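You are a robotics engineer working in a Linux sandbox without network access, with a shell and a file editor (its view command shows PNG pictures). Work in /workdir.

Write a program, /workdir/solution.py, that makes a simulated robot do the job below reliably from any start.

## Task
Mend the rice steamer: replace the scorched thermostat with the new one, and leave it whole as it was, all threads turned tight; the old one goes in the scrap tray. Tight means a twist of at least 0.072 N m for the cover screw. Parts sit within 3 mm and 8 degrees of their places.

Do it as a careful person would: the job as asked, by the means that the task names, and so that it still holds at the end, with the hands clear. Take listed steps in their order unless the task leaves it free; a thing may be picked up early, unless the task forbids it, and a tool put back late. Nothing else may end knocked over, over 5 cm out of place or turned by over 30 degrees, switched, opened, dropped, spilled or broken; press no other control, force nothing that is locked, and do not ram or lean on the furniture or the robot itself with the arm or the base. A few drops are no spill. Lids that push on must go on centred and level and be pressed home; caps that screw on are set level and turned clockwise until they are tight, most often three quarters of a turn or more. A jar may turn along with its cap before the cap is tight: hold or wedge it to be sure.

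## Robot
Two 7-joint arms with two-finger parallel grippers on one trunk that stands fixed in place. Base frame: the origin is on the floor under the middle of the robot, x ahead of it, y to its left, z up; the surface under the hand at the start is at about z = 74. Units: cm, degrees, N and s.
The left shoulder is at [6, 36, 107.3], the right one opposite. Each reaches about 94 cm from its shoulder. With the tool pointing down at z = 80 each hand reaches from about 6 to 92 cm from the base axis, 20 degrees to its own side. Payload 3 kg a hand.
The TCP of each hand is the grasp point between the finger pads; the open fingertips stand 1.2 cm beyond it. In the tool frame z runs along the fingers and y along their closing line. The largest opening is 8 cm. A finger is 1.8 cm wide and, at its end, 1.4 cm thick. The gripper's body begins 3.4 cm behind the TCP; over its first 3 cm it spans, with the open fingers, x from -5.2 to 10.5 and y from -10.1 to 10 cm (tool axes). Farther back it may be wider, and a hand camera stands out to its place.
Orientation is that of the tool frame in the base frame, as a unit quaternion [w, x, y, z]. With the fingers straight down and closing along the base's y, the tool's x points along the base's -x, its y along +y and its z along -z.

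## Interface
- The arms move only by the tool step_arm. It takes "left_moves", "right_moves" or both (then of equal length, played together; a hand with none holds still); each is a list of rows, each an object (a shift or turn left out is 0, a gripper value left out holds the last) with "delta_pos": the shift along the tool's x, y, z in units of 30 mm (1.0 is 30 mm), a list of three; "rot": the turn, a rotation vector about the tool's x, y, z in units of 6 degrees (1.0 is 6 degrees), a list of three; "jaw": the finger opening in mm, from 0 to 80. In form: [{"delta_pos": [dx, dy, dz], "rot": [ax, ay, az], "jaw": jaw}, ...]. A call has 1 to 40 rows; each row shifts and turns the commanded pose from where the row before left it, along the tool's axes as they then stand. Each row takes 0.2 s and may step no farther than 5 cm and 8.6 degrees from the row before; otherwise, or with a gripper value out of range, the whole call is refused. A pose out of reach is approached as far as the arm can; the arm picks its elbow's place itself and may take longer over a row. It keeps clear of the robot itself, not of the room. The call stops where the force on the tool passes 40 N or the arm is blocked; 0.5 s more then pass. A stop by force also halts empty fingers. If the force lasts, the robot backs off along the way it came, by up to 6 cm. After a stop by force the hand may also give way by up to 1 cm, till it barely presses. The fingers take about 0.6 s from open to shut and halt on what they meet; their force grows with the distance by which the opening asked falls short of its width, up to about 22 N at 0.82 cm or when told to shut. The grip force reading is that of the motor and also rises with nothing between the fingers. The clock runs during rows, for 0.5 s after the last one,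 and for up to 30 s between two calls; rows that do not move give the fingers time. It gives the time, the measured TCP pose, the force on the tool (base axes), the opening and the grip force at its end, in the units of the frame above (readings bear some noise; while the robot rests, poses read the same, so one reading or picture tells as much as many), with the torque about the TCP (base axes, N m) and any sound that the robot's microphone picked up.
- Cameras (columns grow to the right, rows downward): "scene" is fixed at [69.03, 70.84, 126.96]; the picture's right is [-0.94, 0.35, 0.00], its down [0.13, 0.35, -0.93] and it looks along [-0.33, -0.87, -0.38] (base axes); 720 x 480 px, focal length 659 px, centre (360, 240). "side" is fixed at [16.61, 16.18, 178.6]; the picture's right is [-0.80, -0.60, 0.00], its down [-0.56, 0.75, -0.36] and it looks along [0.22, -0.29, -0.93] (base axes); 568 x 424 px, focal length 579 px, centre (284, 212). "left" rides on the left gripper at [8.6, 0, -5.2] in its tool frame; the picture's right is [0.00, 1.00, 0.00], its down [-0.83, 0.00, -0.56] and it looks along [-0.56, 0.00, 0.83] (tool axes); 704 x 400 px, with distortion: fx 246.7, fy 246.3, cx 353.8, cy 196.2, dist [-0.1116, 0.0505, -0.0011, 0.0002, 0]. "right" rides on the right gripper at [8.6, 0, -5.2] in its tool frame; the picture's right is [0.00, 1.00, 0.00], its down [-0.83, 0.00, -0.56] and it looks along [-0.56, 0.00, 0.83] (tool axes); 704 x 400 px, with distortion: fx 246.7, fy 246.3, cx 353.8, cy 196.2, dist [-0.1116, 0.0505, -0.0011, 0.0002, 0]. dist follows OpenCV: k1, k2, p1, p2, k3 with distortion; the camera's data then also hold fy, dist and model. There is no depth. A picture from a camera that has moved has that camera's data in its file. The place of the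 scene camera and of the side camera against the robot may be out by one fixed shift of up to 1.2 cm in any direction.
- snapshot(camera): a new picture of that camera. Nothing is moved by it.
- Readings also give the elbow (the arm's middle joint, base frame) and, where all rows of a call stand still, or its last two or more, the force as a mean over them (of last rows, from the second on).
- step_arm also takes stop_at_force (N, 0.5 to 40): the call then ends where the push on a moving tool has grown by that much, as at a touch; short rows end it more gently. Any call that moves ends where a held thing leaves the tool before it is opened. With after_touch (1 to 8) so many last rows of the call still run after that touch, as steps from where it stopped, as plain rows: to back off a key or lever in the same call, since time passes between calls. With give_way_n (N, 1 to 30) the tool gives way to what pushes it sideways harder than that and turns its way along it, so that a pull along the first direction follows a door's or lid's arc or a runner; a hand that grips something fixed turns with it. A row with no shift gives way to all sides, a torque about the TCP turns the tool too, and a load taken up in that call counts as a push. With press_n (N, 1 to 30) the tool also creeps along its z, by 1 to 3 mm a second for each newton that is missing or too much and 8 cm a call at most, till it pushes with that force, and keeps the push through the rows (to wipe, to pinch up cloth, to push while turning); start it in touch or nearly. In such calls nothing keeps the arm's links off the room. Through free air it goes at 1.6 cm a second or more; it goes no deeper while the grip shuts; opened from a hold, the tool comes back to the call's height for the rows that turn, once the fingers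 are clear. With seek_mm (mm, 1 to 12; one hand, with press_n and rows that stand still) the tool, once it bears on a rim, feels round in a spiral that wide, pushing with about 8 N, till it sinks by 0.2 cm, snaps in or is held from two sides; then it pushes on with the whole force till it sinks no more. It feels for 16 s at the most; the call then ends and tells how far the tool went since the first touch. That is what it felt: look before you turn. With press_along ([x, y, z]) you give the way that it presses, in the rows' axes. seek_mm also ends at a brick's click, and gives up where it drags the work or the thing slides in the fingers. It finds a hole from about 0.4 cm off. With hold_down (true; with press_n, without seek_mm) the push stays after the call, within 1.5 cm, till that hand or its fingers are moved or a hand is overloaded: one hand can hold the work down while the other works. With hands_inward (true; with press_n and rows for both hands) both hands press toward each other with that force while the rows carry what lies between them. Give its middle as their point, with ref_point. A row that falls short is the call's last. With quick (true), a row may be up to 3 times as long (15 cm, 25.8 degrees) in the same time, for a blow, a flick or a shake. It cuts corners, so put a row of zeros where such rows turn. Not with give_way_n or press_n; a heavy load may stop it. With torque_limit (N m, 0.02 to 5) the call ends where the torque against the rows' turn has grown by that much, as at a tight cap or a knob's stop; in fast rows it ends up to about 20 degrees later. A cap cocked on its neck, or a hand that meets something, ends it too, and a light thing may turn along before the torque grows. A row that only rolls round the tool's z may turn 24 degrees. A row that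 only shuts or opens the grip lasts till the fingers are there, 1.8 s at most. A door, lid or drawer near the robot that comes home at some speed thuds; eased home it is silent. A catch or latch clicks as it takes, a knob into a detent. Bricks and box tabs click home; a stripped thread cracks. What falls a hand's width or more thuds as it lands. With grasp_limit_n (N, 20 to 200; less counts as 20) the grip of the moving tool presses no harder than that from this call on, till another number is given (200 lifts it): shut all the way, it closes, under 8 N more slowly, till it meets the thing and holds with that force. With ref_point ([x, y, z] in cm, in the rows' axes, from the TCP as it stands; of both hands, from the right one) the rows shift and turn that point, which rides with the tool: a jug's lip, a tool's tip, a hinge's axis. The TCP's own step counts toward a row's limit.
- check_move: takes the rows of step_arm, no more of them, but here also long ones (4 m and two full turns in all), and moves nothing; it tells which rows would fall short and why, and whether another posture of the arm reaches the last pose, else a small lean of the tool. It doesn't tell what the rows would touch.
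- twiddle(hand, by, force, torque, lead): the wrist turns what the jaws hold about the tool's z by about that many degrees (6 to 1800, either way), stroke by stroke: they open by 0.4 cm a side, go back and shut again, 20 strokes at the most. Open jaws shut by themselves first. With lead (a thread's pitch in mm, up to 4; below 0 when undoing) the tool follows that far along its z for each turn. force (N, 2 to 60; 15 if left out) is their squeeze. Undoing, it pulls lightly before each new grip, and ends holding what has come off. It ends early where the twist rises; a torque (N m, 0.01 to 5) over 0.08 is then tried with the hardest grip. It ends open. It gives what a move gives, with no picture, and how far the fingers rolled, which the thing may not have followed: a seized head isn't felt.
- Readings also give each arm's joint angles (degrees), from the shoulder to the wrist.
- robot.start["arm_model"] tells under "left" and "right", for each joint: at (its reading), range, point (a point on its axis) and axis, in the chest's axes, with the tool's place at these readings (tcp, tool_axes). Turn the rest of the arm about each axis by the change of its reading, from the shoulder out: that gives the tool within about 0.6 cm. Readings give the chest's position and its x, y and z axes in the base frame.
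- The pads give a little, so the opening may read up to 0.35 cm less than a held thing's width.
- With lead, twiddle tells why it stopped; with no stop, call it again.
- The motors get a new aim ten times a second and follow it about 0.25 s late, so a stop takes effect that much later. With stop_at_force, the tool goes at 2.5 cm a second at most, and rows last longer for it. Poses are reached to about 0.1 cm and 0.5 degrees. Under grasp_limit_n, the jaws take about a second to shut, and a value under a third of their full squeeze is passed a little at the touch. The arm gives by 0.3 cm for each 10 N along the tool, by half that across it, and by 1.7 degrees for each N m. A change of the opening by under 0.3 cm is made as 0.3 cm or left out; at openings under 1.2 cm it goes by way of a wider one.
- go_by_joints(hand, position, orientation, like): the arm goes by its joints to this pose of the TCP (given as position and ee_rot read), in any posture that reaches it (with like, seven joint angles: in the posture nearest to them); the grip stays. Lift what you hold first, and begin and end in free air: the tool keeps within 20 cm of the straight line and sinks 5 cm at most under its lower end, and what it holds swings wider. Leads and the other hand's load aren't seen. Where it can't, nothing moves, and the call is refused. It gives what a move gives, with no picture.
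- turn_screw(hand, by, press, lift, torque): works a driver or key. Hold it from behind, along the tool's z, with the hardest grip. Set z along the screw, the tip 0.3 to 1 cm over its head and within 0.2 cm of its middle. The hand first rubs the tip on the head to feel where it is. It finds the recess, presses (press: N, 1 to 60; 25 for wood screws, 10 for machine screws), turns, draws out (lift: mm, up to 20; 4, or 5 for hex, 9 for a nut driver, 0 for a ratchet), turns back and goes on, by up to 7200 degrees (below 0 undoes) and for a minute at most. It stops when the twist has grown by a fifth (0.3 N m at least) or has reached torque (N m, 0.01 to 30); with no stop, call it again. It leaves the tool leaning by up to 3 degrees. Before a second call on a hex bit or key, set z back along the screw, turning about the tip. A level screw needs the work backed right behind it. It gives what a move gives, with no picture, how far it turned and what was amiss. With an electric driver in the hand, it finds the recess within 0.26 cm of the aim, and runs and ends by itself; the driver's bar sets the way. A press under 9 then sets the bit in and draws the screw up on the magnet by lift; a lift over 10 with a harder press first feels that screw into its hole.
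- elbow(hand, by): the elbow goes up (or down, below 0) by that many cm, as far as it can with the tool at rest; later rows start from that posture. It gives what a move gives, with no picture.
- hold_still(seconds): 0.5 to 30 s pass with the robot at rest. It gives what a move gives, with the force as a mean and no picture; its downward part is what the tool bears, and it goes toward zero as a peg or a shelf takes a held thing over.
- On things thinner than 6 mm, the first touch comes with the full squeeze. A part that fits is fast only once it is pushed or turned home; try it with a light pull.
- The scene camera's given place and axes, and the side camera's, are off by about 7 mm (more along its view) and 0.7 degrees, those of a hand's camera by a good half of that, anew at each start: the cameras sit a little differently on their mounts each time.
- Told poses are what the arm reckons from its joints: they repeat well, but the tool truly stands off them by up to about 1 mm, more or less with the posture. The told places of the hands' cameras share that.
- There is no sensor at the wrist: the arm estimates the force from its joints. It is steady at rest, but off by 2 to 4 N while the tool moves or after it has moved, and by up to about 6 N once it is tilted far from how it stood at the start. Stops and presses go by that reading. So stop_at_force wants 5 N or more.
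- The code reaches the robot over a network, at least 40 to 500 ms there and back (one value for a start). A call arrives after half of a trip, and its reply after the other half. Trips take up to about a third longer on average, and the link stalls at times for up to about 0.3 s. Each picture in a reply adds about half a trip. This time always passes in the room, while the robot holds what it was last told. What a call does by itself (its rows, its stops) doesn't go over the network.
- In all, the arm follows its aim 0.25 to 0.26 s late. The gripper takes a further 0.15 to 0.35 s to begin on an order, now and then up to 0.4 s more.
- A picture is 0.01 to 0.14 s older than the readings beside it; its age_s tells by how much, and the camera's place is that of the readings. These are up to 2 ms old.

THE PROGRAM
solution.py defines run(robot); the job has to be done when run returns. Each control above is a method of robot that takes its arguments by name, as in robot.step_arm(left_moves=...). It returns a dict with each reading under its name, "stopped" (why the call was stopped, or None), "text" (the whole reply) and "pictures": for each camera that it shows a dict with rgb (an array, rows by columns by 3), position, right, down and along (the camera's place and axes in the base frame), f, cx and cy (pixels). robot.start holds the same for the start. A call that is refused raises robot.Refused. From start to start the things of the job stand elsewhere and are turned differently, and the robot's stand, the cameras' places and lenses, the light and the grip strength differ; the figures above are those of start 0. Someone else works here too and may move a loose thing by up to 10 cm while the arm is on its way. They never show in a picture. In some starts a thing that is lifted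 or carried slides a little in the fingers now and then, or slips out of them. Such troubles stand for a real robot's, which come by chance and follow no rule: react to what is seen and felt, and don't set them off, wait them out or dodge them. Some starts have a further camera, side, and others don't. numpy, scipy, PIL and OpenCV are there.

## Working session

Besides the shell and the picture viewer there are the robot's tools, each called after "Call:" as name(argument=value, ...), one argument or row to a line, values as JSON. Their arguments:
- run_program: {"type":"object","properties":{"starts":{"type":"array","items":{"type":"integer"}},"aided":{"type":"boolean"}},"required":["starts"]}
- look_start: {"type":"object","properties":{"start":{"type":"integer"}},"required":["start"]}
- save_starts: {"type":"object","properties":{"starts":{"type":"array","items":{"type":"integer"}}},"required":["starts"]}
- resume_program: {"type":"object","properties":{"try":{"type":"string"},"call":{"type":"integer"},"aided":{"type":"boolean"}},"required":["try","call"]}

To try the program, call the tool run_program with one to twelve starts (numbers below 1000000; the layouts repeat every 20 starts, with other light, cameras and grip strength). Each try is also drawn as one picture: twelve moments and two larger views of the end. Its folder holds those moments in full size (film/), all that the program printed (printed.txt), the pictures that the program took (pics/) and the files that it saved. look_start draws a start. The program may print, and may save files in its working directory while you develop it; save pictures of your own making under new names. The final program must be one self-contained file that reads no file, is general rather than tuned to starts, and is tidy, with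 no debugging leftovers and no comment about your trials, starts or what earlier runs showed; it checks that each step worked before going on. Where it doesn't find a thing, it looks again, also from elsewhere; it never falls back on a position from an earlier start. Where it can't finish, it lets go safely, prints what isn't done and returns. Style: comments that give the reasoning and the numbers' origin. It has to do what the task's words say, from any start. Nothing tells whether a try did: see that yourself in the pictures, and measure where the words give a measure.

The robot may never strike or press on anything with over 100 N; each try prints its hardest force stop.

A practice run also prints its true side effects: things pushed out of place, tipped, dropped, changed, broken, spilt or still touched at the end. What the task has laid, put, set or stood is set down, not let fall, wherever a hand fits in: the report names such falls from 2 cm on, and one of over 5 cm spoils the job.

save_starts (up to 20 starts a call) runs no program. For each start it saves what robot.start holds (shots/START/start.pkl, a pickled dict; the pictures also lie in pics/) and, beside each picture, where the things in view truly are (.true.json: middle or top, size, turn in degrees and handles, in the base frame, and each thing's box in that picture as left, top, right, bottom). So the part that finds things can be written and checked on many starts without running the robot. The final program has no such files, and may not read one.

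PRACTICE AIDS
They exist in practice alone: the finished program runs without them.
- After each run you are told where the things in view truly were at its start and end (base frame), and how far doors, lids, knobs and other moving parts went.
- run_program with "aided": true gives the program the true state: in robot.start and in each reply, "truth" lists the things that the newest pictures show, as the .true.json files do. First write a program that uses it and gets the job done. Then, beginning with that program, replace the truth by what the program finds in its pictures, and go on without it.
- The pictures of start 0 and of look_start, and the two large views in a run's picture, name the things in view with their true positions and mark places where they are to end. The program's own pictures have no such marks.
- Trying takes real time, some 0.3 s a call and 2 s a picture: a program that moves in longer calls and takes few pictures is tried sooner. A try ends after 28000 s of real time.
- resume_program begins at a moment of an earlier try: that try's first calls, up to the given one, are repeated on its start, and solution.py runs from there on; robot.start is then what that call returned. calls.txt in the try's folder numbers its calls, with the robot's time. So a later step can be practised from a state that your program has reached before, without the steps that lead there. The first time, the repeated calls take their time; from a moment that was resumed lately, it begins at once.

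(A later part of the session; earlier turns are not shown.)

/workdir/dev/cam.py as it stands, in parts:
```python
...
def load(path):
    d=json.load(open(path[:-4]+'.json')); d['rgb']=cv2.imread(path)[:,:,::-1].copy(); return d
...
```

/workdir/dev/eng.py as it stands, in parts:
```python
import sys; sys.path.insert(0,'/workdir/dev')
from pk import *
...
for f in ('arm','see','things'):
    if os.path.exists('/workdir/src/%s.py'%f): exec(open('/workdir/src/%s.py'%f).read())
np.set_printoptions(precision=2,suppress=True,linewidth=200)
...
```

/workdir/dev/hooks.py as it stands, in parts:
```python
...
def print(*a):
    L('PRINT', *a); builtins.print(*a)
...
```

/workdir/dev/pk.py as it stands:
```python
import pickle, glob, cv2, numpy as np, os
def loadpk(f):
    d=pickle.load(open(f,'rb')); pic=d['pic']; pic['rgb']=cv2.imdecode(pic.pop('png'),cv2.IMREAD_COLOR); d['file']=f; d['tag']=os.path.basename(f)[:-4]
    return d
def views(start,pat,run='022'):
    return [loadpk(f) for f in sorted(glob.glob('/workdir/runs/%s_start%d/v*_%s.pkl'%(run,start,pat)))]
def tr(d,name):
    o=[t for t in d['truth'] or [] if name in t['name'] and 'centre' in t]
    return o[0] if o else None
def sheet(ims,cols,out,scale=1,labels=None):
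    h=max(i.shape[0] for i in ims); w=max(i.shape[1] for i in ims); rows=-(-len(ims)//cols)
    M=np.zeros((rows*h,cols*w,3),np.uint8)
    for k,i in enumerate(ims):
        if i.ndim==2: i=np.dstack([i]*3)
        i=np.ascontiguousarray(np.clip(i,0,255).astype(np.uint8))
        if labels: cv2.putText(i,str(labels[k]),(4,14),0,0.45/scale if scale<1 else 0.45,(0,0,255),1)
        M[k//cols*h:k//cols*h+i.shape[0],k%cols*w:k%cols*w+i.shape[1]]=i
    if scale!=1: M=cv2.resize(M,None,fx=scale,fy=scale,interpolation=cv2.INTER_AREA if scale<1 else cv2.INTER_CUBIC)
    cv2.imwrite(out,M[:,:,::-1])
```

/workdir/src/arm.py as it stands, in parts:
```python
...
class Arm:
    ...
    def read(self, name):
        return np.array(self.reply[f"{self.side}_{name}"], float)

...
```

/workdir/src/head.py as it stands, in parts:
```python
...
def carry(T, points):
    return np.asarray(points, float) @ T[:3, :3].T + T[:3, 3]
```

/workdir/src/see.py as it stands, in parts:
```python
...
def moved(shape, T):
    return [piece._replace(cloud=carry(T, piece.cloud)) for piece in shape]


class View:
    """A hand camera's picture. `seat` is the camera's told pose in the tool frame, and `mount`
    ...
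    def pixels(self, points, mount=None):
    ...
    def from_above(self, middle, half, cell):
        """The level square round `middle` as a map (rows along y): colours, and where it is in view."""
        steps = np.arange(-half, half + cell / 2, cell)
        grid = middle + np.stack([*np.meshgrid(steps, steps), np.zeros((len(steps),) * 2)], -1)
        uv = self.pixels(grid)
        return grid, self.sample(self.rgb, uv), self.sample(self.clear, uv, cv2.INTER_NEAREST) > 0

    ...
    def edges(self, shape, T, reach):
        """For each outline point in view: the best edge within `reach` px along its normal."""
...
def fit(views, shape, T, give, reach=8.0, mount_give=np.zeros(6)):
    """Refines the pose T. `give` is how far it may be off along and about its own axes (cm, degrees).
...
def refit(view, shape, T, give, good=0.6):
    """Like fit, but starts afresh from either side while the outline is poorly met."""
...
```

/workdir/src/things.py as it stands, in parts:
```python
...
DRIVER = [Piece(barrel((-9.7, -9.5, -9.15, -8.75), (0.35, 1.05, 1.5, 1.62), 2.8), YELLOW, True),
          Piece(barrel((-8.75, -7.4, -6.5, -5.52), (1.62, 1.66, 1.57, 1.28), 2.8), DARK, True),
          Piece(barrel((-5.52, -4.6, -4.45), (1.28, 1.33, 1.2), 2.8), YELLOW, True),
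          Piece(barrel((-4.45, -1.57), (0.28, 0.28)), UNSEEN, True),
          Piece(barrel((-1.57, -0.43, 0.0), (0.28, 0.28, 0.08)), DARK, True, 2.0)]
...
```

```bash
cd /workdir && cut -c1-230 runs/024_start2/log.txt
```

```text
    0 STEP survey [] floors 75.2 75.2
    2     l survey/park/travel n9 [50.02 43.95 27.97] y0.2 F [-1.   1.3 -0.2] Tz -0.04 gap 8.01 J7 -8.3   
    5     r survey/travel n10 [43.01 -5.98 35.03] y-0.0 F [ 0.3  2.  -1.5] Tz 0.0 gap 8.01 J7 30.5   
    5    LOOK v001_r_survey_spot drift 0.062
    5   SPOT cover [47.97 13.58 15.87] y-0.2 l0.2 moved 9.53 [0.19, 0.16, 0.19, 0.18, 0.17, 0.19, 0.19, 0.18, 0.16, 0.18, 0.18, 0.18, 0.17, 0.98, 0.87, 0.92, 0.89, 0.89, 0.9] 2.2s bottom [47.8, 13.5, 90.7] y-90.0 t0
    5 STEP calibrate ['left'] floors 75.2 75.2
   10     r make_way/park/travel n12 [ 49.93 -36.03  27.92] y-0.0 F [-1.   2.2 -2. ] Tz -0.14 gap 8.01 J7 0.9   
   12     l survey/calibrate/jaws n2 [50.02 43.96 27.96] y0.2 F [-0.1  0.6 -0.6] Tz 0.05 gap 0.0 J7 -8.4   
   15     l calibrate/hover/travel n12 [47.93 13.51 23.16] y-0.2 F [-0.6 -0.7  0.2] Tz -0.07 gap 0.0 J7 26.7   
   15    LOOK v002_l_calibrate_spot drift 0.039
   15   SPOT cover [47.87 13.29 15.11] y0.4 l0.6 moved 0.82 [0.95] 0.1s bottom [47.8, 13.5, 90.7] y-90.0 t0
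   22     l survey/calibrate/touch n43 [47.92 13.28 17.47] y0.1 F [ 0.  -0.1 -0.1] Tz 0.11 gap 0.0 J7 28.7   STOP stopped in row 30 (left hand): the force on the tool changed by as much as was asked; the commanded pose now l
   24     l survey/calibrate/travel n6 [47.92 13.26 21.97] y0.2 F [ 0.1 -0.8  0.2] Tz 0.02 gap 8.01 J7 27.4   
   24    LOOK v003_l_calibrate_calibrate drift 0.021
   26     l survey/calibrate/travel n10 [55.66  8.75 27.96] y59.7 F [-0.7  0.6 -1.8] Tz -0.04 gap 8.01 J7 90.0   
   26    LOOK v004_l_calibrate_calibrate drift 0.067
   30     l survey/calibrate/travel n13 [52.4  21.1  28.04] y-29.9 F [-1.3 -0.7  0.9] Tz -0.02 gap 8.01 J7 -13.9   
   30    LOOK v005_l_calibrate_calibrate drift 0.042
   32     l survey/calibrate/travel n10 [47.83 13.28 22.  ] y-90.0 F [-0.7 -0.4  0.5] Tz 0.04 gap 8.01 J7 -62.6   
   32    LOOK v006_l_calibrate_calibrate drift 0.025
   35     l survey/calibrate/travel n10 [47.83 13.28 21.99] y-179.9 F [-1.9 -0.2 -0.1] Tz 0.01 gap 8.01 J7 -152.4   
   35    LOOK v007_l_calibrate_calibrate drift 0.078
   38     l survey/calibrate/travel n10 [55.7   8.78 27.99] y-120.1 F [-0.3  0.5 -0.2] Tz -0.12 gap 8.01 J7 -90.0   
   38    LOOK v008_l_calibrate_calibrate drift 0.031
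   38    FIT survey/calibrate [47.83 13.6  14.9 ] y0.4 l0.0 q 0.14 d [-0.05  0.31  0.  ] [ 0.  0. -0.] [ 0.14  0.34  0.38 -0.25 -0.42  0.48]
   38    FIT survey/calibrate [47.82 13.6  14.9 ] y-0.0 l0.0 q 0.89 d [-0.  0.  0.] [ 0.    0.   -0.46] [ 0.16  0.35  0.4  -0.25 -0.47  0.47]
   42     l survey/calibrate/travel n13 [47.87 13.26 27.02] y-0.1 F [ 0.   0.9 -1.5] Tz 0.11 gap 8.01 J7 26.9   
   44     l survey/travel n10 [50.77 33.61 27.96] y-0.2 F [-1.8 -1.1 -1. ] Tz -0.09 gap 8.01 J7 2.1   
   44    LOOK v009_l_calibrate_spot drift 0.047
   44   SPOT cover rest [50.18 37.04  0.  ] y-0.2 l0.0 moved 6.37 [0.04, 0.03, 0.04, 0.04, 0.04, 0.03, 0.04, 0.93, 0.75, 0.78, 0.28, 0.61, 0.27] 0.6s 
   44 STEP calibrate ['right'] floors 75.07000000000001 75.2
   47     l make_way/park/travel n8 [50.01 44.01 28.  ] y0.0 F [-1.3  0.1  0.1] Tz -0.14 gap 8.01 J7 -7.8   
   49     r survey/calibrate/jaws n2 [ 49.95 -36.01  27.9 ] y-0.0 F [-1.2  0.4 -1.5] Tz -0.03 gap 0.0 J7 1.0   
   53     r calibrate/hover/travel n17 [47.79 13.67 23.07] y0.0 F [ 0.8 -1.5 -2.1] Tz -0.15 gap 0.0 J7 55.9   
   53    LOOK v010_r_calibrate_spot drift 0.034
   53   SPOT cover [47.63 13.69 15.81] y-0.1 l0.6 moved 0.93 [0.97] 0.2s bottom [47.8, 13.5, 90.7] y-90.0 t0
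   60     r survey/calibrate/touch n43 [47.86 13.68 17.5 ] y-0.0 F [ 0.   2.4 -0.2] Tz -0.04 gap 0.0 J7 57.5   STOP stopped in row 30 (right hand): the force on the tool changed by as much as was asked; the commanded pose now 
   62     r survey/calibrate/travel n6 [47.64 13.64 21.94] y0.0 F [ 1.7  1.7 -1.9] Tz -0.04 gap 7.98 J7 56.6   
   62    LOOK v011_r_calibrate_calibrate drift 0.041
   64     r survey/calibrate/travel n10 [55.39 18.16 28.03] y-59.8 F [ 0.   0.9 -1.7] Tz -0.07 gap 7.98 J7 110.6   
   64    LOOK v012_r_calibrate_calibrate drift 0.136
   68     r survey/calibrate/travel n13 [52.11  5.89 27.94] y29.8 F [ 0.9  0.5 -0.4] Tz -0.06 gap 7.98 J7 17.2   
   68    LOOK v013_r_calibrate_calibrate drift 0.047
   70     r survey/calibrate/travel n10 [47.65 13.7  22.  ] y89.8 F [ 0.1  2.3 -2.7] Tz -0.13 gap 7.98 J7 -29.1   
   70    LOOK v014_r_calibrate_calibrate drift 0.136
   73     r survey/calibrate/travel n10 [47.64 13.67 22.05] y179.9 F [-0.1  3.4 -1.1] Tz -0.02 gap 7.98 J7 -113.1   
   73    LOOK v015_r_calibrate_calibrate drift 0.215
   76     r survey/calibrate/travel n10 [55.4  18.24 27.95] y120.4 F [ 0.3  1.6 -1.8] Tz -0.08 gap 7.98 J7 -62.2   
   76    LOOK v016_r_calibrate_calibrate drift 0.183
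   76    FIT survey/calibrate [47.87 13.67 14.9 ] y-0.1 l0.0 q 0.11 d [ 0.24 -0.02  0.  ] [0. 0. 0.] [-0.18 -0.02  1.04  0.07 -0.36 -0.18]
   76    FIT survey/calibrate [47.87 13.67 14.9 ] y0.1 l0.0 q 0.88 d [-0. -0.  0.] [0.   0.   0.22] [-0.15 -0.03  1.07  0.05 -0.47 -0.21]
   80     r survey/calibrate/travel n13 [47.58 13.7  26.99] y-0.1 F [ 0.9  2.1 -3.3] Tz 0.02 gap 7.98 J7 54.2   
   82     r survey/travel n10 [50.93 -6.35 28.03] y-0.0 F [ 0.9  1.6 -2.8] Tz -0.01 gap 7.98 J7 27.5   
   82    LOOK v017_r_calibrate_spot drift 0.057
   82   SPOT screwdriver [31.77  0.36  0.77] y-90.7 l7.0 moved 14.71 [0.24, 0.15, 0.28, 0.2, 0.22, 0.19, 0.17, 0.9, 0.9, 0.9, 0.67, 0.32, 0.26] 1.1s driver [31.8, 5.0, 76.8] y-90.0 t0
   82    LOOK v018_r_calibrate_spot drift 0.058
   82   SPOT scrap tray [ 37.92 -11.84   0.  ] y-90.0 l0.0 moved 8.87 [0.0, 0.0, 0.0, 0.0, 0.0, 0.0, 0.0, 1.0, 1.0, 0.46, 0.46, 0.59, 0.46] 0.6s scrap  [37.8, -12.0, 76.6] y-90.0 t0
   82    LOOK v019_r_calibrate_spot drift 0.058
   82   SPOT new thermostat [57.27 -5.07  0.  ] y0.0 l0.0 moved 12.47 [0.09, 0.08, 0.1, 0.09, 0.11, 0.98, 0.34, 0.09, 0.06, 0.26, 0.26] 0.3s new th [57.2, -5.2, 77.1] y92.0 t0
   82 STEP undo [array([0. , 7.6, 0. ])] floors 75.07000000000001 75.10000000000001
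   87     r fetch_driver/pick/jaws n2 [50.93 -6.35 28.02] y-0.0 F [ 0.9  1.8 -2.9] Tz 0.0 gap 2.6 J7 27.5   
   91     r pick/hover/travel n18 [31.68  2.1   6.97] y89.3 F [ 1.1  2.  -1.9] Tz 0.0 gap 2.6 J7 -28.1   
   91    LOOK v020_r_undo_spot drift 0.151
   91   SPOT screwdriver [31.77  0.35  0.75] y-90.8 l7.0 moved 0.01 [0.78, 0.7, 0.24, 0.16, 0.27, 0.12, 0.11] 0.7s driver [31.8, 5.0, 76.8] y-90.0 t0
   94     r lift/grasp/move n3 [31.83  1.87  3.91] y89.4 F [ 0.  -0.1 -0.6] Tz -0.03 gap 2.6 J7 -22.8   
   95     r grasp/settle/move n3 [31.78  1.81  3.9 ] y89.4 F [ 0.3  0.8 -0.3] Tz -0.12 gap 2.6 J7 -22.8   
   97     r lift/grasp/move n8 [31.76  2.09  1.42] y88.9 F [-0.5  1.2 -1. ] Tz 0.07 gap 2.6 J7 -20.2   
   98     r grasp/settle/move n3 [31.82  2.18  1.41] y89.4 F [-0.2  1.  -0.9] Tz -0.02 gap 2.6 J7 -20.6   
  100     r lift/grasp/jaws n2 [31.82  2.18  1.42] y89.4 F [-0.4  0.9 -0.9] Tz -0.02 gap 0.52 J7 -20.6   
  101     r fetch_driver/pick/lift n5 [31.81  2.12  2.13] y89.4 F [ 0.2  1.3 -4.2] Tz -0.26 gap 0.52 J7 -21.0   
  103     r pick/lift/move n5 [31.88  2.19  4.49] y89.3 F [ 0.6  0.3 -3.9] Tz -0.15 gap 0.52 J7 -23.7   
  106     r fetch_driver/hand_over/travel n14 [45.    0.11 31.  ] y90.1 F [ 0.8  0.7 -1.2] Tz 0.14 gap 0.52 J7 -101.8   
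  110     l fetch_driver/hand_over/travel n14 [44.96  9.62 40.06] y-0.2 F [-1.3  0.1 -1.1] Tz 0.06 gap 4.99 J7 -4.0   
  110    LOOK v021_l_undo_hand_over drift 0.046
  110    FIT begin_screw/fetch_driver/hand_over [45.15 -0.24 30.79] y-90.3 l44.3 q 0.82 d [ 0.39 -0.15 -0.1 ] [-0.96  0.56  0.35] 
  113     l hand_over/grasp/move n4 [45.17  5.89 36.14] y0.7 F [-0.1  1.1 -0.4] Tz 0.04 gap 4.99 J7 -7.3   
  114     l grasp/settle/move n3 [45.25  5.85 36.12] y0.2 F [-0.8  0.7 -0.8] Tz 0.04 gap 4.99 J7 -7.4   
  116     l hand_over/grasp/move n7 [45.15  4.07 34.37] y0.8 F [ 0.1  1.  -0.4] Tz -0.02 gap 4.99 J7 -8.5   
  118     l grasp/settle/move n3 [45.16  4.08 34.37] y0.2 F [ 0.8  1.2 -0.7] Tz -0.08 gap 4.99 J7 -9.1   
  119     l hand_over/grasp/jaws n2 [45.17  4.08 34.37] y0.2 F [ 0.7  1.2 -0.7] Tz -0.12 gap 3.09 J7 -9.2   
  121     r hand_over/release/jaws n2 [44.99  0.11 31.  ] y90.1 F [ 1.4 -0.6 -2.4] Tz 0.04 gap 2.63 J7 -101.7   
  123     r hand_over/release/move n7 [44.95 -5.57 36.65] y90.0 F [ 1.6  1.6 -0.2] Tz 0.03 gap 2.63 J7 -97.3   
  126     r hand_over/park/travel n13 [ 49.98 -35.99  27.95] y90.0 F [ 0.9  1.3 -2. ] Tz -0.08 gap 2.63 J7 -91.3   
  129     l begin_screw/gauge_driver/travel n11 [47.84 27.67 27.06] y0.1 F [-1.3 -0.1  0.8] Tz -0.02 gap 3.09 J7 10.0   
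  129    LOOK v022_l_undo_gauge_driver drift 0.035
  129    FIT undo/begin_screw/gauge_driver [47.85 27.69 27.2 ] y-179.9 l1.8 q 0.78 d [ 0.01  0.04 -0.12] [-1.43 -1.09 -0.  ] 
  129    LOOK v023_l_undo_spot drift 0.040
  129   SPOT cover [47.82 13.55 14.87] y0.0 l0.1 moved 0.13 [0.94] 0.2s bottom [47.8, 13.5, 90.7] y-90.0 t0
  131     l begin_screw/gauge_driver/travel n7 [47.73 19.37 23.76] y0.1 F [-1.2  0.4 -0.5] Tz -0.03 gap 3.09 J7 20.1   
  134     l begin_screw/gauge_driver/touch n13 [47.77 19.37 22.04] y0.1 F [ 0.1 -0.3  1.3] Tz 0.07 gap 3.09 J7 20.4   STOP stopped in row 12 (left hand): the force on the tool changed by as much as was asked; the commanded pose no
  134    FIT undo/begin_screw/gauge_driver [47.77 27.9  19.94] y49.5 l88.7 q 0.62 d [ 0.   -0.2  -0.02] [-0.   -0.15  0.23] 
  135     l begin_screw/gauge_driver/move n3 [47.78 19.45 23.26] y0.1 F [-1.2  0.  -0.1] Tz -0.01 gap 3.09 J7 19.5   
  136     l begin_screw/gauge_driver/move n3 [47.97 20.84 23.43] y0.1 F [-1.   0.1  0.7] Tz -0.04 gap 3.09 J7 18.3   
  136 Traceback (most recent call last):
  File "solution.py", line 1119, in run
    try: _run(robot)
         ~~~~^^^^^^^
  File "solution.py", line 1048, in run
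    persist(*steps[0][1:])
    ~~~~~~~^^^^^^^^^^^^^^^
  File "solution.py", line 1115, in persist
    return _persist(step, *args)
  File "solution.py", line 583, in persist
    return step(*args)
  File "solution.py", line 873, in undo
    self.begin_screw(screw, -1)
    ~~~~~~~~~~~~~~~~^^^^^^^^^^^
  File "solution.py", line 867, in begin_screw
    self.left.play(self.left.roll_rows(self.left.roll_room()[sense < 0]) + STILL,
                   ~~~~~~~~~~~~~~~~~~~^^^^^^^^^^^^^^^^^^^^^^^^^^^^^^^^^^
  File "solution.py", line 460, in roll_rows
    n = int(np.ceil(abs(angle) / pace))
TypeError: only length-1 arrays can be converted to Python scalars

  136 END elbow 0.99
```

```bash
cd /workdir && cat dev/skel.py
```

```text
import pickle
class Job:
    def __init__(s,robot):
        s.robot=robot; s.L=Arm(robot,'left'); s.R=Arm(robot,'right'); s.known={}; s.n=0; s.note(robot.start)
    def note(s,r):
        scr=[]
        for t in r.get('truth') or []:
            if 'centre' not in t: continue
            if t['name']=='cover screw': scr.append(t)
            else: s.known[t['name']]=t
        if len(scr)==2: s.screws=sorted(scr,key=lambda t:-t['centre'][1])
    def T(s,n): return [t for k,t in s.known.items() if n in k][0]
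    def P(s,n): return np.array(s.T(n)['centre'])
    def look(s,a,tag):
        r=s.robot.snapshot(camera=a.side); s.note(r); s.n+=1
        pic=dict(r['pictures'][a.side]); pic['png']=cv2.imencode('.png',pic.pop('rgb'))[1]
        pickle.dump({'pic':pic,'side':a.side,'p':a.p,'R':a.R,'gap':a.gap,'truth':r.get('truth'),'snap':{k:v for k,v in r.items() if k not in('pictures','truth')}},open('v%03d_%s_%s.pkl'%(s.n,a.side[0],tag),'wb'))
    def log(s,a,tag,*names):
        r=a.reply; s.note(r); o=[]
        for t in r.get('truth') or []:
            if any(n in t['name'] for n in names): o.append('%s %s y%s t%s rel%s'%(t['name'][:8],t['centre'],t['yaw'],t['tilt'],(a.R.T@(np.array(t['centre'])-a.p)).round(2)))
        print('%4.0f'%r['time_s'],a.side[0],tag,a.p,'F',a.read('wrist_force'),'Tz',a.read('torque')[2],'o',a.gap,a.read('grasp_force'),'|',' ; '.join(o),'|',(r['stopped'] or '')[:90])
    def park(s,a):
        a.travel([40,42 if a is s.L else -30,108],down(0),height=104)
    def calibrate(s,a):
        S=s.P('bottom cover'); sg=1 if a is s.R else -1
        for k,(yaw,z,off) in enumerate([(0,97,0),(-60,105,3),(30,105,-3),(90,97,0),(180,97,0),(150,105,3)]):
            a.travel(at(S+[off,0,0],z),down(sg*yaw),jaw=8); s.look(a,'cal%d'%k)
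    def driver_frames(s,c,yaw):
        Z=turn('z',yaw+90); a=Z@turn('x',7)@np.array([0,-1.,0]); G=at(c+Z@[0,2.6,0],76.8)
        RR=Z@turn('x',7)@down(90); pR=at(G+a*5.6,76.62); return G,a,pR,RR
    Ra=turn('x',45)@down(90); pa=np.array([45,0,106.]); RB=turn('x',-45)@DOWN
    def take_driver(s):
        R,L=s.R,s.L
        G,a,pR,RR=s.driver_frames(s.P('driver'),s.T('driver')['yaw'])
        for k in range(3):
            R.travel(at(pR,83),RR,jaw=2.6); s.look(R,'driver'); old=pR
            G,a,pR,RR=s.driver_frames(s.P('driver'),s.T('driver')['yaw'])
            if np.linalg.norm(pR-old)<1: break
        s.home=(pR,RR)
        R.move(pR,RR,pace=1.5); R.settle(pR,RR); R.grip(0); s.log(R,'drv grip','driver'); s.look(R,'drvheld0')
        Gt=R.R.T@(G-R.p); s.G2=G2=s.pa+s.Ra@Gt; a2=s.RB[:,2]
        R.move(at(pR,80),pace=1); s.log(R,'drv up','driver'); s.look(R,'drvheld1')
        R.travel(s.pa,s.Ra,height=102); R.settle(s.pa,s.Ra); s.log(R,'drv show','driver'); s.look(R,'drvheld2')
        L.travel(G2-a2*7,s.RB,jaw=4.8,height=108); s.look(L,'offer')
        L.move(G2,s.RB,pace=2); L.settle(G2,s.RB); s.look(L,'offer2'); L.grip(0); s.log(L,'drv shut','driver'); R.grip(3.0); R.move(s.pa-s.Ra[:,2]*8); s.look(R,'given'); s.look(L,'taken'); s.log(L,'drv taken','driver')
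        R.travel([40,-30,112],down(60),height=110)
    def lay_driver(s):
        R,L=s.R,s.L; a2=s.RB[:,2]
        L.travel(s.G2,s.RB,height=106); L.settle(s.G2,s.RB); s.log(L,'drv back','driver')
        R.travel(s.pa-s.Ra[:,2]*8,s.Ra,jaw=3.0,height=110); s.look(R,'offered')
        R.move(s.pa,s.Ra,pace=2); R.settle(s.pa,s.Ra); R.grip(0); s.log(R,'drv shut','driver'); L.grip(4.8); L.move(s.G2-a2*8); s.park(L)
        pR,RR=s.home
        R.travel(at(pR,79),RR,height=102); s.look(R,'drvlay'); s.log(R,'drv low','driver'); R.touch(76.0,RR); s.log(R,'drv down','driver'); R.grip(2.6); R.move(at(pR,83)); s.look(R,'drvlaid'); s.log(R,'drv laid','driver')
    def screw(s,i,sense):
        L=s.L; s.note(L.reply); P=np.array(s.screws[i]['centre']); S=s.P('bottom cover')
        if i==0:
            Q=at(P+unit(at(S-P,0))*1.5,99.5); L.travel(Q,down(0),height=102); s.look(L,'tip'); L.touch(96); s.log(L,'cover touch','driver'); s.z0=L.p[2]; s.look(L,'tiptouch'); L.move(at(L.p,s.z0+1.6))
        L.travel(at(P,s.z0+1.6),L.R,height=102 if i else 0)
        zs=[]
        for k in range(9 if sense<0 else 14):
            least,most=L.roll_room(); back=(most-8 if sense<0 else least+8)
            if k: back=-sense*286
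            L.play(([{'delta_pos':[0,0,-0.25]}] if k else [])+L.roll_rows(back))
            if k%3==0: s.look(L,'stroke%d'%i)
            s.note(L.reply); P=np.array(s.screws[i]['centre']); R=down(L.yaw); q=at(P,s.z0+P[2]-89.9+0.7)
            L.move(q,R); L.settle(q,R,1)
            near=zs and zs[-1]<0.42
            st=L.play([{}]+L.roll_rows(sense*286),press_n=8,**({'torque_limit':0.25 if near else 0.5} if sense>0 else {})); zs.append(L.p[2]-s.z0)
            s.note(L.reply); print('   ',k,round(zs[-1],2),s.screws[i]['centre'],s.screws[i]['yaw'],L.read('wrist_force'),L.read('joint angles')[6],(st or '')[:60])
            if st and sense>0:
                if L.roll_room()[1]<70: L.play([{'delta_pos':[0,0,-0.15]}]+L.roll_rows(-95)); L.play([{}]*3,press_n=8)
                tz=[]
                for j in range(14):
                    L.play(L.roll_rows(5)+[{},{}],press_n=8); s.note(L.reply); tz.append((float(L.read('torque')[2]),s.screws[i]['yaw']))
                    if len(tz)>=4 and np.mean([t[0] for t in tz[-4:]])>0.25: break
                print('    slow',tz,round(L.p[2]-s.z0,2))
                if j<13: break
                L.play([{'delta_pos':[0,0,-0.25]}]); least,most=L.roll_room(); L.play(L.roll_rows(90*int((most+0)/90)) if most>90 else [{}])
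        L.play([{'delta_pos':[0,0,-0.5]}]); s.look(L,'done%d'%i); s.log(L,'screw done','screw','driver','upturned')
    def pick(s,a,name,p,R,jaw,shut,hover,tag,lift=3.0):
        off=p[:2]-s.P(name)[:2]
        for k in range(3):
            a.travel(at(p,hover),R,jaw=jaw); s.look(a,tag); old=p; p=at(s.P(name)[:2]+off,p[2])
            if np.linalg.norm(p-old)<1: break
        a.move(at(p,p[2]+2.5),R); a.settle(at(p,p[2]+2.5),R,1); a.move(p,R,pace=0.8); a.settle(p,R,1); a.grip(shut); s.log(a,tag+' grip',name); s.look(a,tag+'held0')
        a.move(at(p,p[2]+0.8),R,pace=0.3); s.log(a,tag+' lift',name)
        a.move(at(p,p[2]+lift+2),R,pace=1); s.log(a,tag+' up',name); s.look(a,tag+'held1')
    def place(s,a,name,c,z,R,jaw,tag,hover=4.0,also=()):
        a.travel(at(c,z+hover),R); s.look(a,tag+'held2'); s.log(a,tag+' over',name)
        p=at(np.array(c[:2])+a.p[:2]-s.P(name)[:2],z+hover/2+0.3); a.move(p,R); a.settle(p,R)
        a.touch(z-0.6,R); s.log(a,tag+' down',name,*also); s.look(a,tag+'down'); a.grip(jaw); a.move(at(a.p,z+6),R,pace=2); s.look(a,tag+'placed'); s.log(a,tag+' placed',name,*also)
    def mend(s):
        L,R=s.L,s.R
        s.park(L); R.travel([36,-6,112],down(0),height=106); s.look(R,'overview'); R.travel([42,-8,112],turn('y',25)@DOWN,height=106); s.look(R,'overview2')
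        s.calibrate(R); s.park(R); s.calibrate(L)
        S=s.P('bottom cover'); B=S+[2.5,23.5,0]; L.travel(at(B,97),down(0)); s.look(L,'battens'); s.park(L)
        s.take_driver(); s.screw(0,-1); s.screw(1,-1); s.lay_driver(); s.park(R)
        s.pick(L,'bottom cover',at(s.P('bottom cover'),91.5),down(0),5.6,0,97,'cover'); s.place(L,'bottom cover',B,78.15,down(0),5.6,'cover',also=('screw',)); s.park(L)
        S=s.P('upturned')+[1.05,0,0]
        for yaw in (90,0): R.travel(at(S,95),down(yaw),jaw=6); s.look(R,'open')
        s.pick(R,'lever',at(s.P('lever'),89.75),down(0),1.6,0,94,'lever'); rel=s.P('lever')-S
        Q=S+[3,-30,0]; s.place(R,'lever',Q,76.72,down(0),1.6,'lever')
        s.pick(R,'spring',at(s.P('spring'),88.37),down(0),3.2,1.9,93,'spring')
        R.travel(at(s.P('new th'),84),down(0)); s.look(R,'newclean'); s.place(R,'spring',s.P('new th'),78.36,down(0),3.2,'spring',also=('new th',))
        S=s.P('scorched'); s.pick(R,'scorched',at(S,87.52),down(0),4.8,0,93,'old'); R.travel(at(s.P('scrap tray'),90),down(0)); s.look(R,'tray'); s.place(R,'scorched',s.P('scrap tray'),77.94,down(0),4.8,'old')
        R.travel(at(S,93),down(0)); s.look(R,'well')
        s.pick(R,'new th',at(s.P('new th'),77.55),down(0),4.8,0,83,'new'); s.place(R,'new th',S,87.55,down(0),4.8,'new',also=('spring',))
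        s.pick(R,'lever',at(s.P('lever'),76.76),down(s.T('lever')['yaw']+90),1.6,0,82,'lever2'); s.place(R,'lever',S+[-3.3,0,0],89.75,down(0),1.6,'lever2',also=('spring','new th'))
        s.park(R); L.travel(at(S,97),down(0),jaw=5.6); s.look(L,'open')
        s.pick(L,'bottom cover',at(s.P('bottom cover'),78.0),down(s.T('bottom cover')['yaw']+90),5.6,0,84,'cover2'); s.place(L,'bottom cover',S,91.5,down(0),5.6,'cover2',also=('screw','upturned')); s.park(L)
        s.take_driver(); s.screw(0,1); s.screw(1,1); s.lay_driver(); s.park(R)
def run(robot):
    Job(robot).mend(); print('END')
```

```bash
cd /workdir && cat > dev/e2.py <<'EOF'
import sys; sys.path.insert(0,'/workdir/dev')
from pk import *
for f in ('head','see','things','arm','job'): exec(open('/workdir/src/%s.py'%f).read())
np.set_printoptions(precision=2,suppress=True,linewidth=200)
def get(run,s,pat):
    D=[loadpk(f) for f in sorted(glob.glob('/workdir/runs/%s_start%d/%s.pkl'%(run,s,pat)))]
    for d in D: d['v']=View(d['pic'],d['tool'],d['seat'],d['mount'],d['gap'])
    return D
def draw(v,thing,T,scale=2,crop=None,reach=2.5,mask=False,centre=None):
    im=cv2.resize(np.clip(v.rgb,0,255).astype(np.uint8),None,fx=scale,fy=scale,interpolation=cv2.INTER_CUBIC)
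    if mask:
        m=cv2.resize(v.clear,None,fx=scale,fy=scale,interpolation=cv2.INTER_NEAREST); im[m==0]=im[m==0]*[1,0.6,1]
    P=np.zeros((0,2))
    if thing is not None:
        pts,n,uv,trust,w=v.edges(thing,T,reach); P=v.pixels(carry(T,pts)) if len(pts) else P
        for a,b,t in zip(P,uv,trust):
            ok=t>0.5 and np.linalg.norm(a-b)<1
            q=np.round((a+0.5)*scale-0.5).astype(int); cv2.circle(im,tuple(map(int,q)),1 if scale>2 else 0,(0,255,255) if ok else (255,0,255),-1)
    if crop:
        c=(v.pixels(centre) if centre is not None else v.pixels(T[:3,3]) if not len(P) else (P.min(0)+P.max(0))/2)*scale; w,h=crop
        im=cv2.getRectSubPix(im,(int(w*scale),int(h*scale)),(float(round(c[0])),float(round(c[1]))))
    return im
def top(v,c,half,cell,grid=1):
    g,im,ok=v.from_above(np.array(c,float),half,cell); im=np.clip(im,0,255).astype(np.uint8)[::-1].copy(); n=im.shape[0]
    if grid:
        for x in np.arange(-int(half/grid)*grid,half,grid):
            for y in np.arange(-int(half/grid)*grid,half,grid):
                cv2.circle(im,(int(round((x+half)/cell)),n-1-int(round((y+half)/cell))),2 if abs(x)<1e-6 or abs(y)<1e-6 else 1,(0,255,255),-1)
    return im
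EOF
cat > /tmp/a.py <<'EOF'
exec(open('/workdir/dev/e2.py').read())
d=get('024',2,'v022*')[0]; v=d['v']; print(d['hold'])
T,q=refit(v,moved(DRIVER,d['hold']),v.tool,(0.4,0.1,0.4,1,8,0)); H=inv(v.tool)@T@d['hold']; print(H,q)
ims=[draw(v,DRIVER,v.tool@H,4,(200,200))]
T2,q,_=fit([v],DRIVER,v.tool@H,(0.5,0.3,0.3,0,3,3)); print(inv(v.tool)@T2,q); ims.append(draw(v,DRIVER,T2,4,(200,200)))
for z in (7.0,7.14,7.24,7.34,7.44,7.54):
    H2=H.copy(); H2[2,3]=z; T3,q,_=fit([v],DRIVER,v.tool@H2,(0,0.3,0.3,0,3,3)); print(z,(inv(v.tool)@T3)[:3,3],(inv(v.tool)@T3)[:3,0],q)
sheet(ims,2,'/tmp/a.png')
EOF
python3 /tmp/a.py
```

```text
[[ 0.   -1.   -0.    0.  ]
 [ 0.    0.   -1.    0.  ]
 [ 1.    0.    0.    7.49]
 [ 0.    0.    0.    1.  ]]
[[-0.02 -1.   -0.   -0.13]
 [ 0.02 -0.   -1.    0.23]
 [ 1.   -0.02  0.02  7.36]
 [ 0.    0.    0.    1.  ]] 0.7815647863556818
[[-0.02 -1.   -0.   -0.13]
 [ 0.03 -0.   -1.    0.23]
 [ 1.   -0.02  0.03  7.36]
 [ 0.    0.    0.    1.  ]] 0.787801231744358
7.0 [0.06 0.24 7.  ] [-0.05  0.02  1.  ] 0.48862594823679717
7.14 [0.07 0.24 7.14] [-0.02  0.02  1.  ] 0.6161790272489708
7.24 [0.07 0.24 7.24] [-0.01  0.02  1.  ] 0.713384752714537
7.34 [-0.11  0.24  7.34] [-0.02  0.03  1.  ] 0.7815727060469089
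7.44 [-0.16  0.23  7.44] [-0.01  0.03  1.  ] 0.6668862656241549
7.54 [-0.14  0.24  7.54] [0.01 0.03 1.  ] 0.6860533814333752
```

View /tmp/a.png

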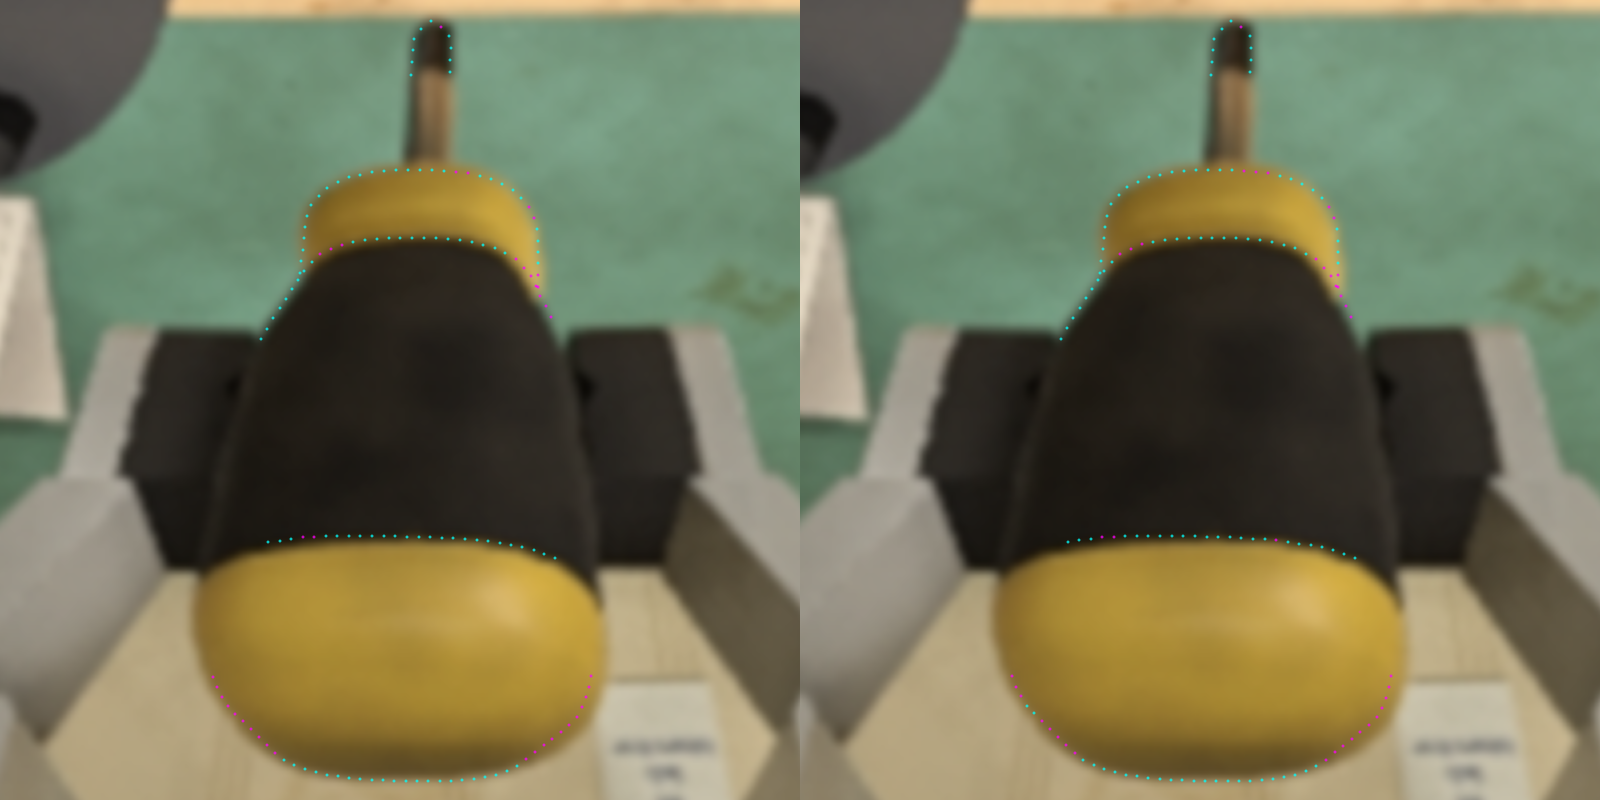

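```bash
cd /workdir && grep -h "cover touch" runs/022_start*/printed.txt | cut -c1-200; cat dev/t_hand.py | head -40; python3 - <<'EOF'
import pickle,glob,json
print(glob.glob('/workdir/shots/0/pics/*'))
t=json.load(open(glob.glob('/workdir/shots/0/pics/*side*.true.json')[0]))
for x in (t if isinstance(t,list) else t.get('things',t)): print(x)
EOF
```

```text
  80 l cover touch [57.84 14.7  97.52] F [-0.2 -0.6  0. ] Tz 0.12 o 3.1 32.9 | stubby s [57.9, 14.3, 94.9] y-83.0 t84 rel[-0.07 -0.4   2.62] | stopped in row 14 (left hand): the force on the tool chan
 512 l cover touch [57.63 14.49 97.85] F [ 0.2 -0.8  0.8] Tz 0.13 o 3.1 33.5 | stubby s [57.7, 14.1, 95.3] y-86.0 t84 rel[-0.08 -0.37  2.55] | stopped in row 11 (left hand): the force on the tool chan
  78 l cover touch [47.82 14.56 97.46] F [-0.4  0.7  0.9] Tz -0.04 o 3.09 32.1 | stubby s [47.9, 14.2, 94.9] y-85.0 t83 rel[-0.1  -0.36  2.56] | stopped in row 13 (left hand): the force on the tool ch
 503 l cover touch [47.72 14.41 96.08] F [ 0.8 -0.2  1.1] Tz 0.03 o 3.1 32.0 | stubby s [47.7, 14.0, 93.7] y-86.0 t83 rel[ 0.02 -0.41  2.38] | 
  92 l cover touch [57.87 14.63 97.46] F [-2.  -1.  -0.6] Tz 0.06 o 3.11 23.1 | stubby s [57.8, 14.3, 94.9] y-86.0 t84 rel[ 0.06 -0.32  2.56] | stopped in row 14 (left hand): the force on the tool cha
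 583 l cover touch [57.79 14.57 97.99] F [-0.7 -0.6 -1. ] Tz 0.04 o 3.11 23.2 | stubby s [57.7, 14.9, 95.3] y93.0 t83 rel[0.09 0.35 2.69] | stopped in row 11 (left hand): the force on the tool changed
  94 l cover touch [57.82 14.6  97.49] F [ 0.8  0.8 -0.8] Tz 0.23 o 3.11 25.9 | stubby s [57.9, 14.3, 94.9] y-87.0 t84 rel[-0.08 -0.29  2.59] | stopped in row 13 (left hand): the force on the tool cha
 621 l cover touch [57.86 14.63 97.48] F [-0.4 -0.9 -1.2] Tz -0.08 o 3.11 26.2 | stubby s [57.9, 14.3, 94.9] y-86.0 t83 rel[-0.04 -0.32  2.58] | stopped in row 13 (left hand): the force on the tool ch
  75 l cover touch [47.83 19.62 97.36] F [-1.4  0.2  1. ] Tz 0.02 o 3.09 34.9 | stubby s [47.9, 19.2, 94.9] y-86.0 t84 rel[-0.08 -0.41  2.46] | stopped in row 14 (left hand): the force on the tool cha
 497 l cover touch [47.94 19.48 97.43] F [-1.8  1.3  0.3] Tz 0.12 o 3.09 35.2 | stubby s [48.0, 19.1, 94.9] y-83.0 t85 rel[-0.05 -0.39  2.53] | stopped in row 13 (left hand): the force on the tool cha
  86 l cover touch [57.77  9.69 97.58] F [-1.1 -2.5  1. ] Tz 0.12 o 3.1 29.1 | stubby s [57.9, 9.3, 94.9] y-77.0 t84 rel[-0.11 -0.38  2.68] | stopped in row 13 (left hand): the force on the tool chang
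  82 l cover touch [57.88 19.62 97.41] F [ 0.7 -1.7 -2.8] Tz 0.15 o 3.08 41.6 | stubby s [58.1, 19.2, 94.9] y-91.0 t83 rel[-0.22 -0.41  2.51] | stopped in row 13 (left hand): the force on the tool cha
 524 l cover touch [51.09 13.49 96.08] F [-0.1  0.3 -1.1] Tz 0.19 o 0.0 32.4 |  | 
  89 l cover touch [52.71 14.59 97.56] F [1.7 0.3 0.3] Tz -0.07 o 3.1 28.5 | stubby s [52.6, 14.3, 94.9] y-87.0 t84 rel[ 0.1  -0.29  2.66] | stopped in row 13 (left hand): the force on the tool change
 584 l cover touch [52.85 14.62 97.59] F [ 0.1 -1.1 -1.1] Tz 0.05 o 3.1 29.5 | stubby s [52.9, 14.3, 94.9] y-80.0 t84 rel[-0.04 -0.31  2.69] | stopped in row 13 (left hand): the force on the tool chan
  98 l cover touch [57.84 19.61 97.52] F [ 1.3 -0.5  2.8] Tz 0.04 o 3.15 24.2 | stubby s [57.8, 19.2, 94.9] y-90.0 t83 rel[ 0.05 -0.4   2.62] | stopped in row 13 (left hand): the force on the tool cha
  86 l cover touch [57.78 19.54 97.49] F [ 1.7  0.  -0.2] Tz 0.14 o 3.1 34.0 | stubby s [57.7, 19.2, 94.9] y-88.0 t83 rel[ 0.07 -0.34  2.59] | stopped in row 13 (left hand): the force on the tool chan
 529 l cover touch [57.88 19.54 97.49] F [ 2.6 -1.   0.5] Tz 0.08 o 3.1 33.2 | stubby s [57.9, 19.2, 94.9] y-85.0 t83 rel[-0.02 -0.33  2.59] | stopped in row 14 (left hand): the force on the tool chan
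 102 l cover touch [52.79 19.67 97.44] F [ 0.2 -0.5  0.6] Tz 0.05 o 3.11 22.1 | stubby s [52.9, 19.4, 94.9] y-90.0 t84 rel[-0.12 -0.26  2.54] | stopped in row 13 (left hand): the force on the tool cha
  89 l cover touch [47.83 19.53 97.58] F [ 0.8 -0.4 -0.6] Tz -0.01 o 3.1 24.8 | stubby s [47.8, 19.2, 94.9] y-83.0 t83 rel[ 0.03 -0.33  2.68] | stopped in row 13 (left hand): the force on the tool cha
 601 l cover touch [47.9  19.51 97.58] F [ 0.4 -1.3 -0.3] Tz -0.1 o 3.1 24.6 | stubby s [47.8, 19.2, 94.9] y-86.0 t83 rel[ 0.09 -0.31  2.68] | stopped in row 13 (left hand): the force on the tool chan
from eng import *
def moved(thing,H): return [p._replace(cloud=carry(H,p.cloud)) for p in thing]
S=(1,2,5,7,9,14,18)
G=pose([-1.85,0,0.44],turn('x',180)); H=np.linalg.inv(G)
PASS=pose([45,0,106.],turn('x',45)@down(90))@H
ims=[];lab=[]
for s in S:
    for d in cal(s,'r_drvheld[12]'):
        t=tr(d,'driver'); rel=d['R'].T@(np.array(t['centre'])-d['p']); v=d['v']
        T,q=refit(v,moved(DRIVER,H),v.tool,[.3,.1,.3,0,5,1],0.6); D=np.linalg.inv(v.tool)@T
        print(s,d['tag'],'true c',rel,'fit c',carry(D@H,[-4.9,0,0]),'rot',rotvec(D[:3,:3]),'q %.2f'%q)
        if s in(2,7) and d['tag'][-1]=='1': ims.append(draw(v,moved(DRIVER,H),T,2,(200,150))); lab.append(d['tag'])
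for pat in ('l_offer','r_given'):
  for s in S:
    for d in cal(s,pat):
        t=tr(d,'driver'); v=d['v']
        T,q=refit(v,DRIVER,PASS,[.3,.3,.3,0,0,0],0.5)
        print(s,d['tag'],'err c',carry(T,[-4.9,0,0])-t['centre']-armoff(s,pat[0]),'nominal',carry(PASS,[-4.9,0,0])-t['centre']-armoff(s,pat[0]),'q %.2f'%q)
        if s in(2,): ims.append(draw(v,DRIVER,T,2,(200,150))); lab.append(d['tag'])
for s in (1,2,3,4,5,6,7,8,9,10,14,18):
    d=cal(s,'l_battens')[0]; v=d['v']; C=MOUNTS[s,'l'][1][:3,3]
    F=[fit([v],BATTENS,c,[1,1,0,0,0,5])[:2] for c in search(v,BATTENS,pose(at(C+[0,20,0],75.2)),12,list(range(-90,90,10)),6)]
    F.sort(key=lambda f:-f[1]); print(s,F[0][0][:2,3]-C[:2],'%.1f'%heading(F[0][0][:3,0]),np.array([f[1] for f in F]))
sheet(ims,3,'../pics/a.png',1,lab)
['/workdir/shots/0/pics/000_scene.png', '/workdir/shots/0/pics/000_left.json', '/workdir/shots/0/pics/000_left.png', '/workdir/shots/0/pics/000_side.true.json', '/workdir/shots/0/pics/000_scene.json', '/workdir/shots/0/pics/000_scene.true.json', '/workdir/shots/0/pics/000_right.true.json', '/workdir/shots/0/pics/000_right.png', '/workdir/shots/0/pics/000_left.true.json', '/workdir/shots/0/pics/000_side.json', '/workdir/shots/0/pics/000_right.json', '/workdir/shots/0/pics/000_side.png']
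{'name': 'new thermostat', 'centre': [55.3, -11.5, 77.1], 'size': [3.8, 3.8, 3.9], 'yaw': 156.0, 'tilt': 0, 'foot_top_z': [75.2, 79.1], 'box': [197, 177, 218, 199]}
{'name': 'rice steamer bottom cover', 'centre': [47.8, 8.5, 90.7], 'size': [18.4, 18.4, 1.8], 'yaw': -90.0, 'tilt': 0, 'foot_top_z': [89.8, 91.6], 'box': [97, 217, 212, 331]}
{'name': 'cover screw', 'centre': [47.8, 16.1, 89.9], 'size': [0.9, 0.9, 1.2], 'yaw': -90.0, 'tilt': 0, 'foot_top_z': [89.3, 90.5], 'box': [117, 307, 123, 313]}
{'name': 'cover screw', 'centre': [47.8, 0.9, 89.9], 'size': [0.9, 0.9, 1.2], 'yaw': -90.0, 'tilt': 0, 'foot_top_z': [89.3, 90.5]}
{'name': 'scrap', 'top': [37.8, -17.0, 75.6], 'size': [12.4, 10.4], 'yaw': -90.0}
{'name': 'upturned rice steamer', 'centre': [46.7, 8.5, 82.9], 'size': [22.4, 20.7, 15.4], 'yaw': -90.0, 'tilt': 0, 'foot_top_z': [75.2, 90.6], 'box': [116, 224, 222, 351]}
{'name': 'rice steamer job board', 'centre': [44.8, 8.5, 75.1], 'size': [72.0, 34.0, 2.2], 'yaw': -90.0, 'tilt': 0, 'foot_top_z': [74.0, 76.2], 'box': [0, 116, 372, 424]}
{'name': 'rice steamer leaflet', 'centre': [75.2, -21.4, 87.3], 'size': [42.0, 19.3, 26.5], 'yaw': -86.0, 'tilt': 0, 'foot_top_z': [74.0, 100.5], 'box': [24, 0, 260, 206]}
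{'name': 'scrap tray', 'centre': [37.8, -17.0, 76.6], 'size': [13.0, 11.0, 2.8], 'yaw': -90.0, 'tilt': 0, 'foot_top_z': [75.2, 78.0], 'box': [256, 175, 340, 259]}
{'name': 'stubby screwdriver', 'centre': [31.8, 0.0, 76.8], 'size': [9.5, 3.6, 3.3], 'yaw': -90.0, 'tilt': 0, 'foot_top_z': [75.2, 78.5], 'handles': [[31.8, 2.6, 76.8]], 'box': [247, 288, 286, 333]}
```

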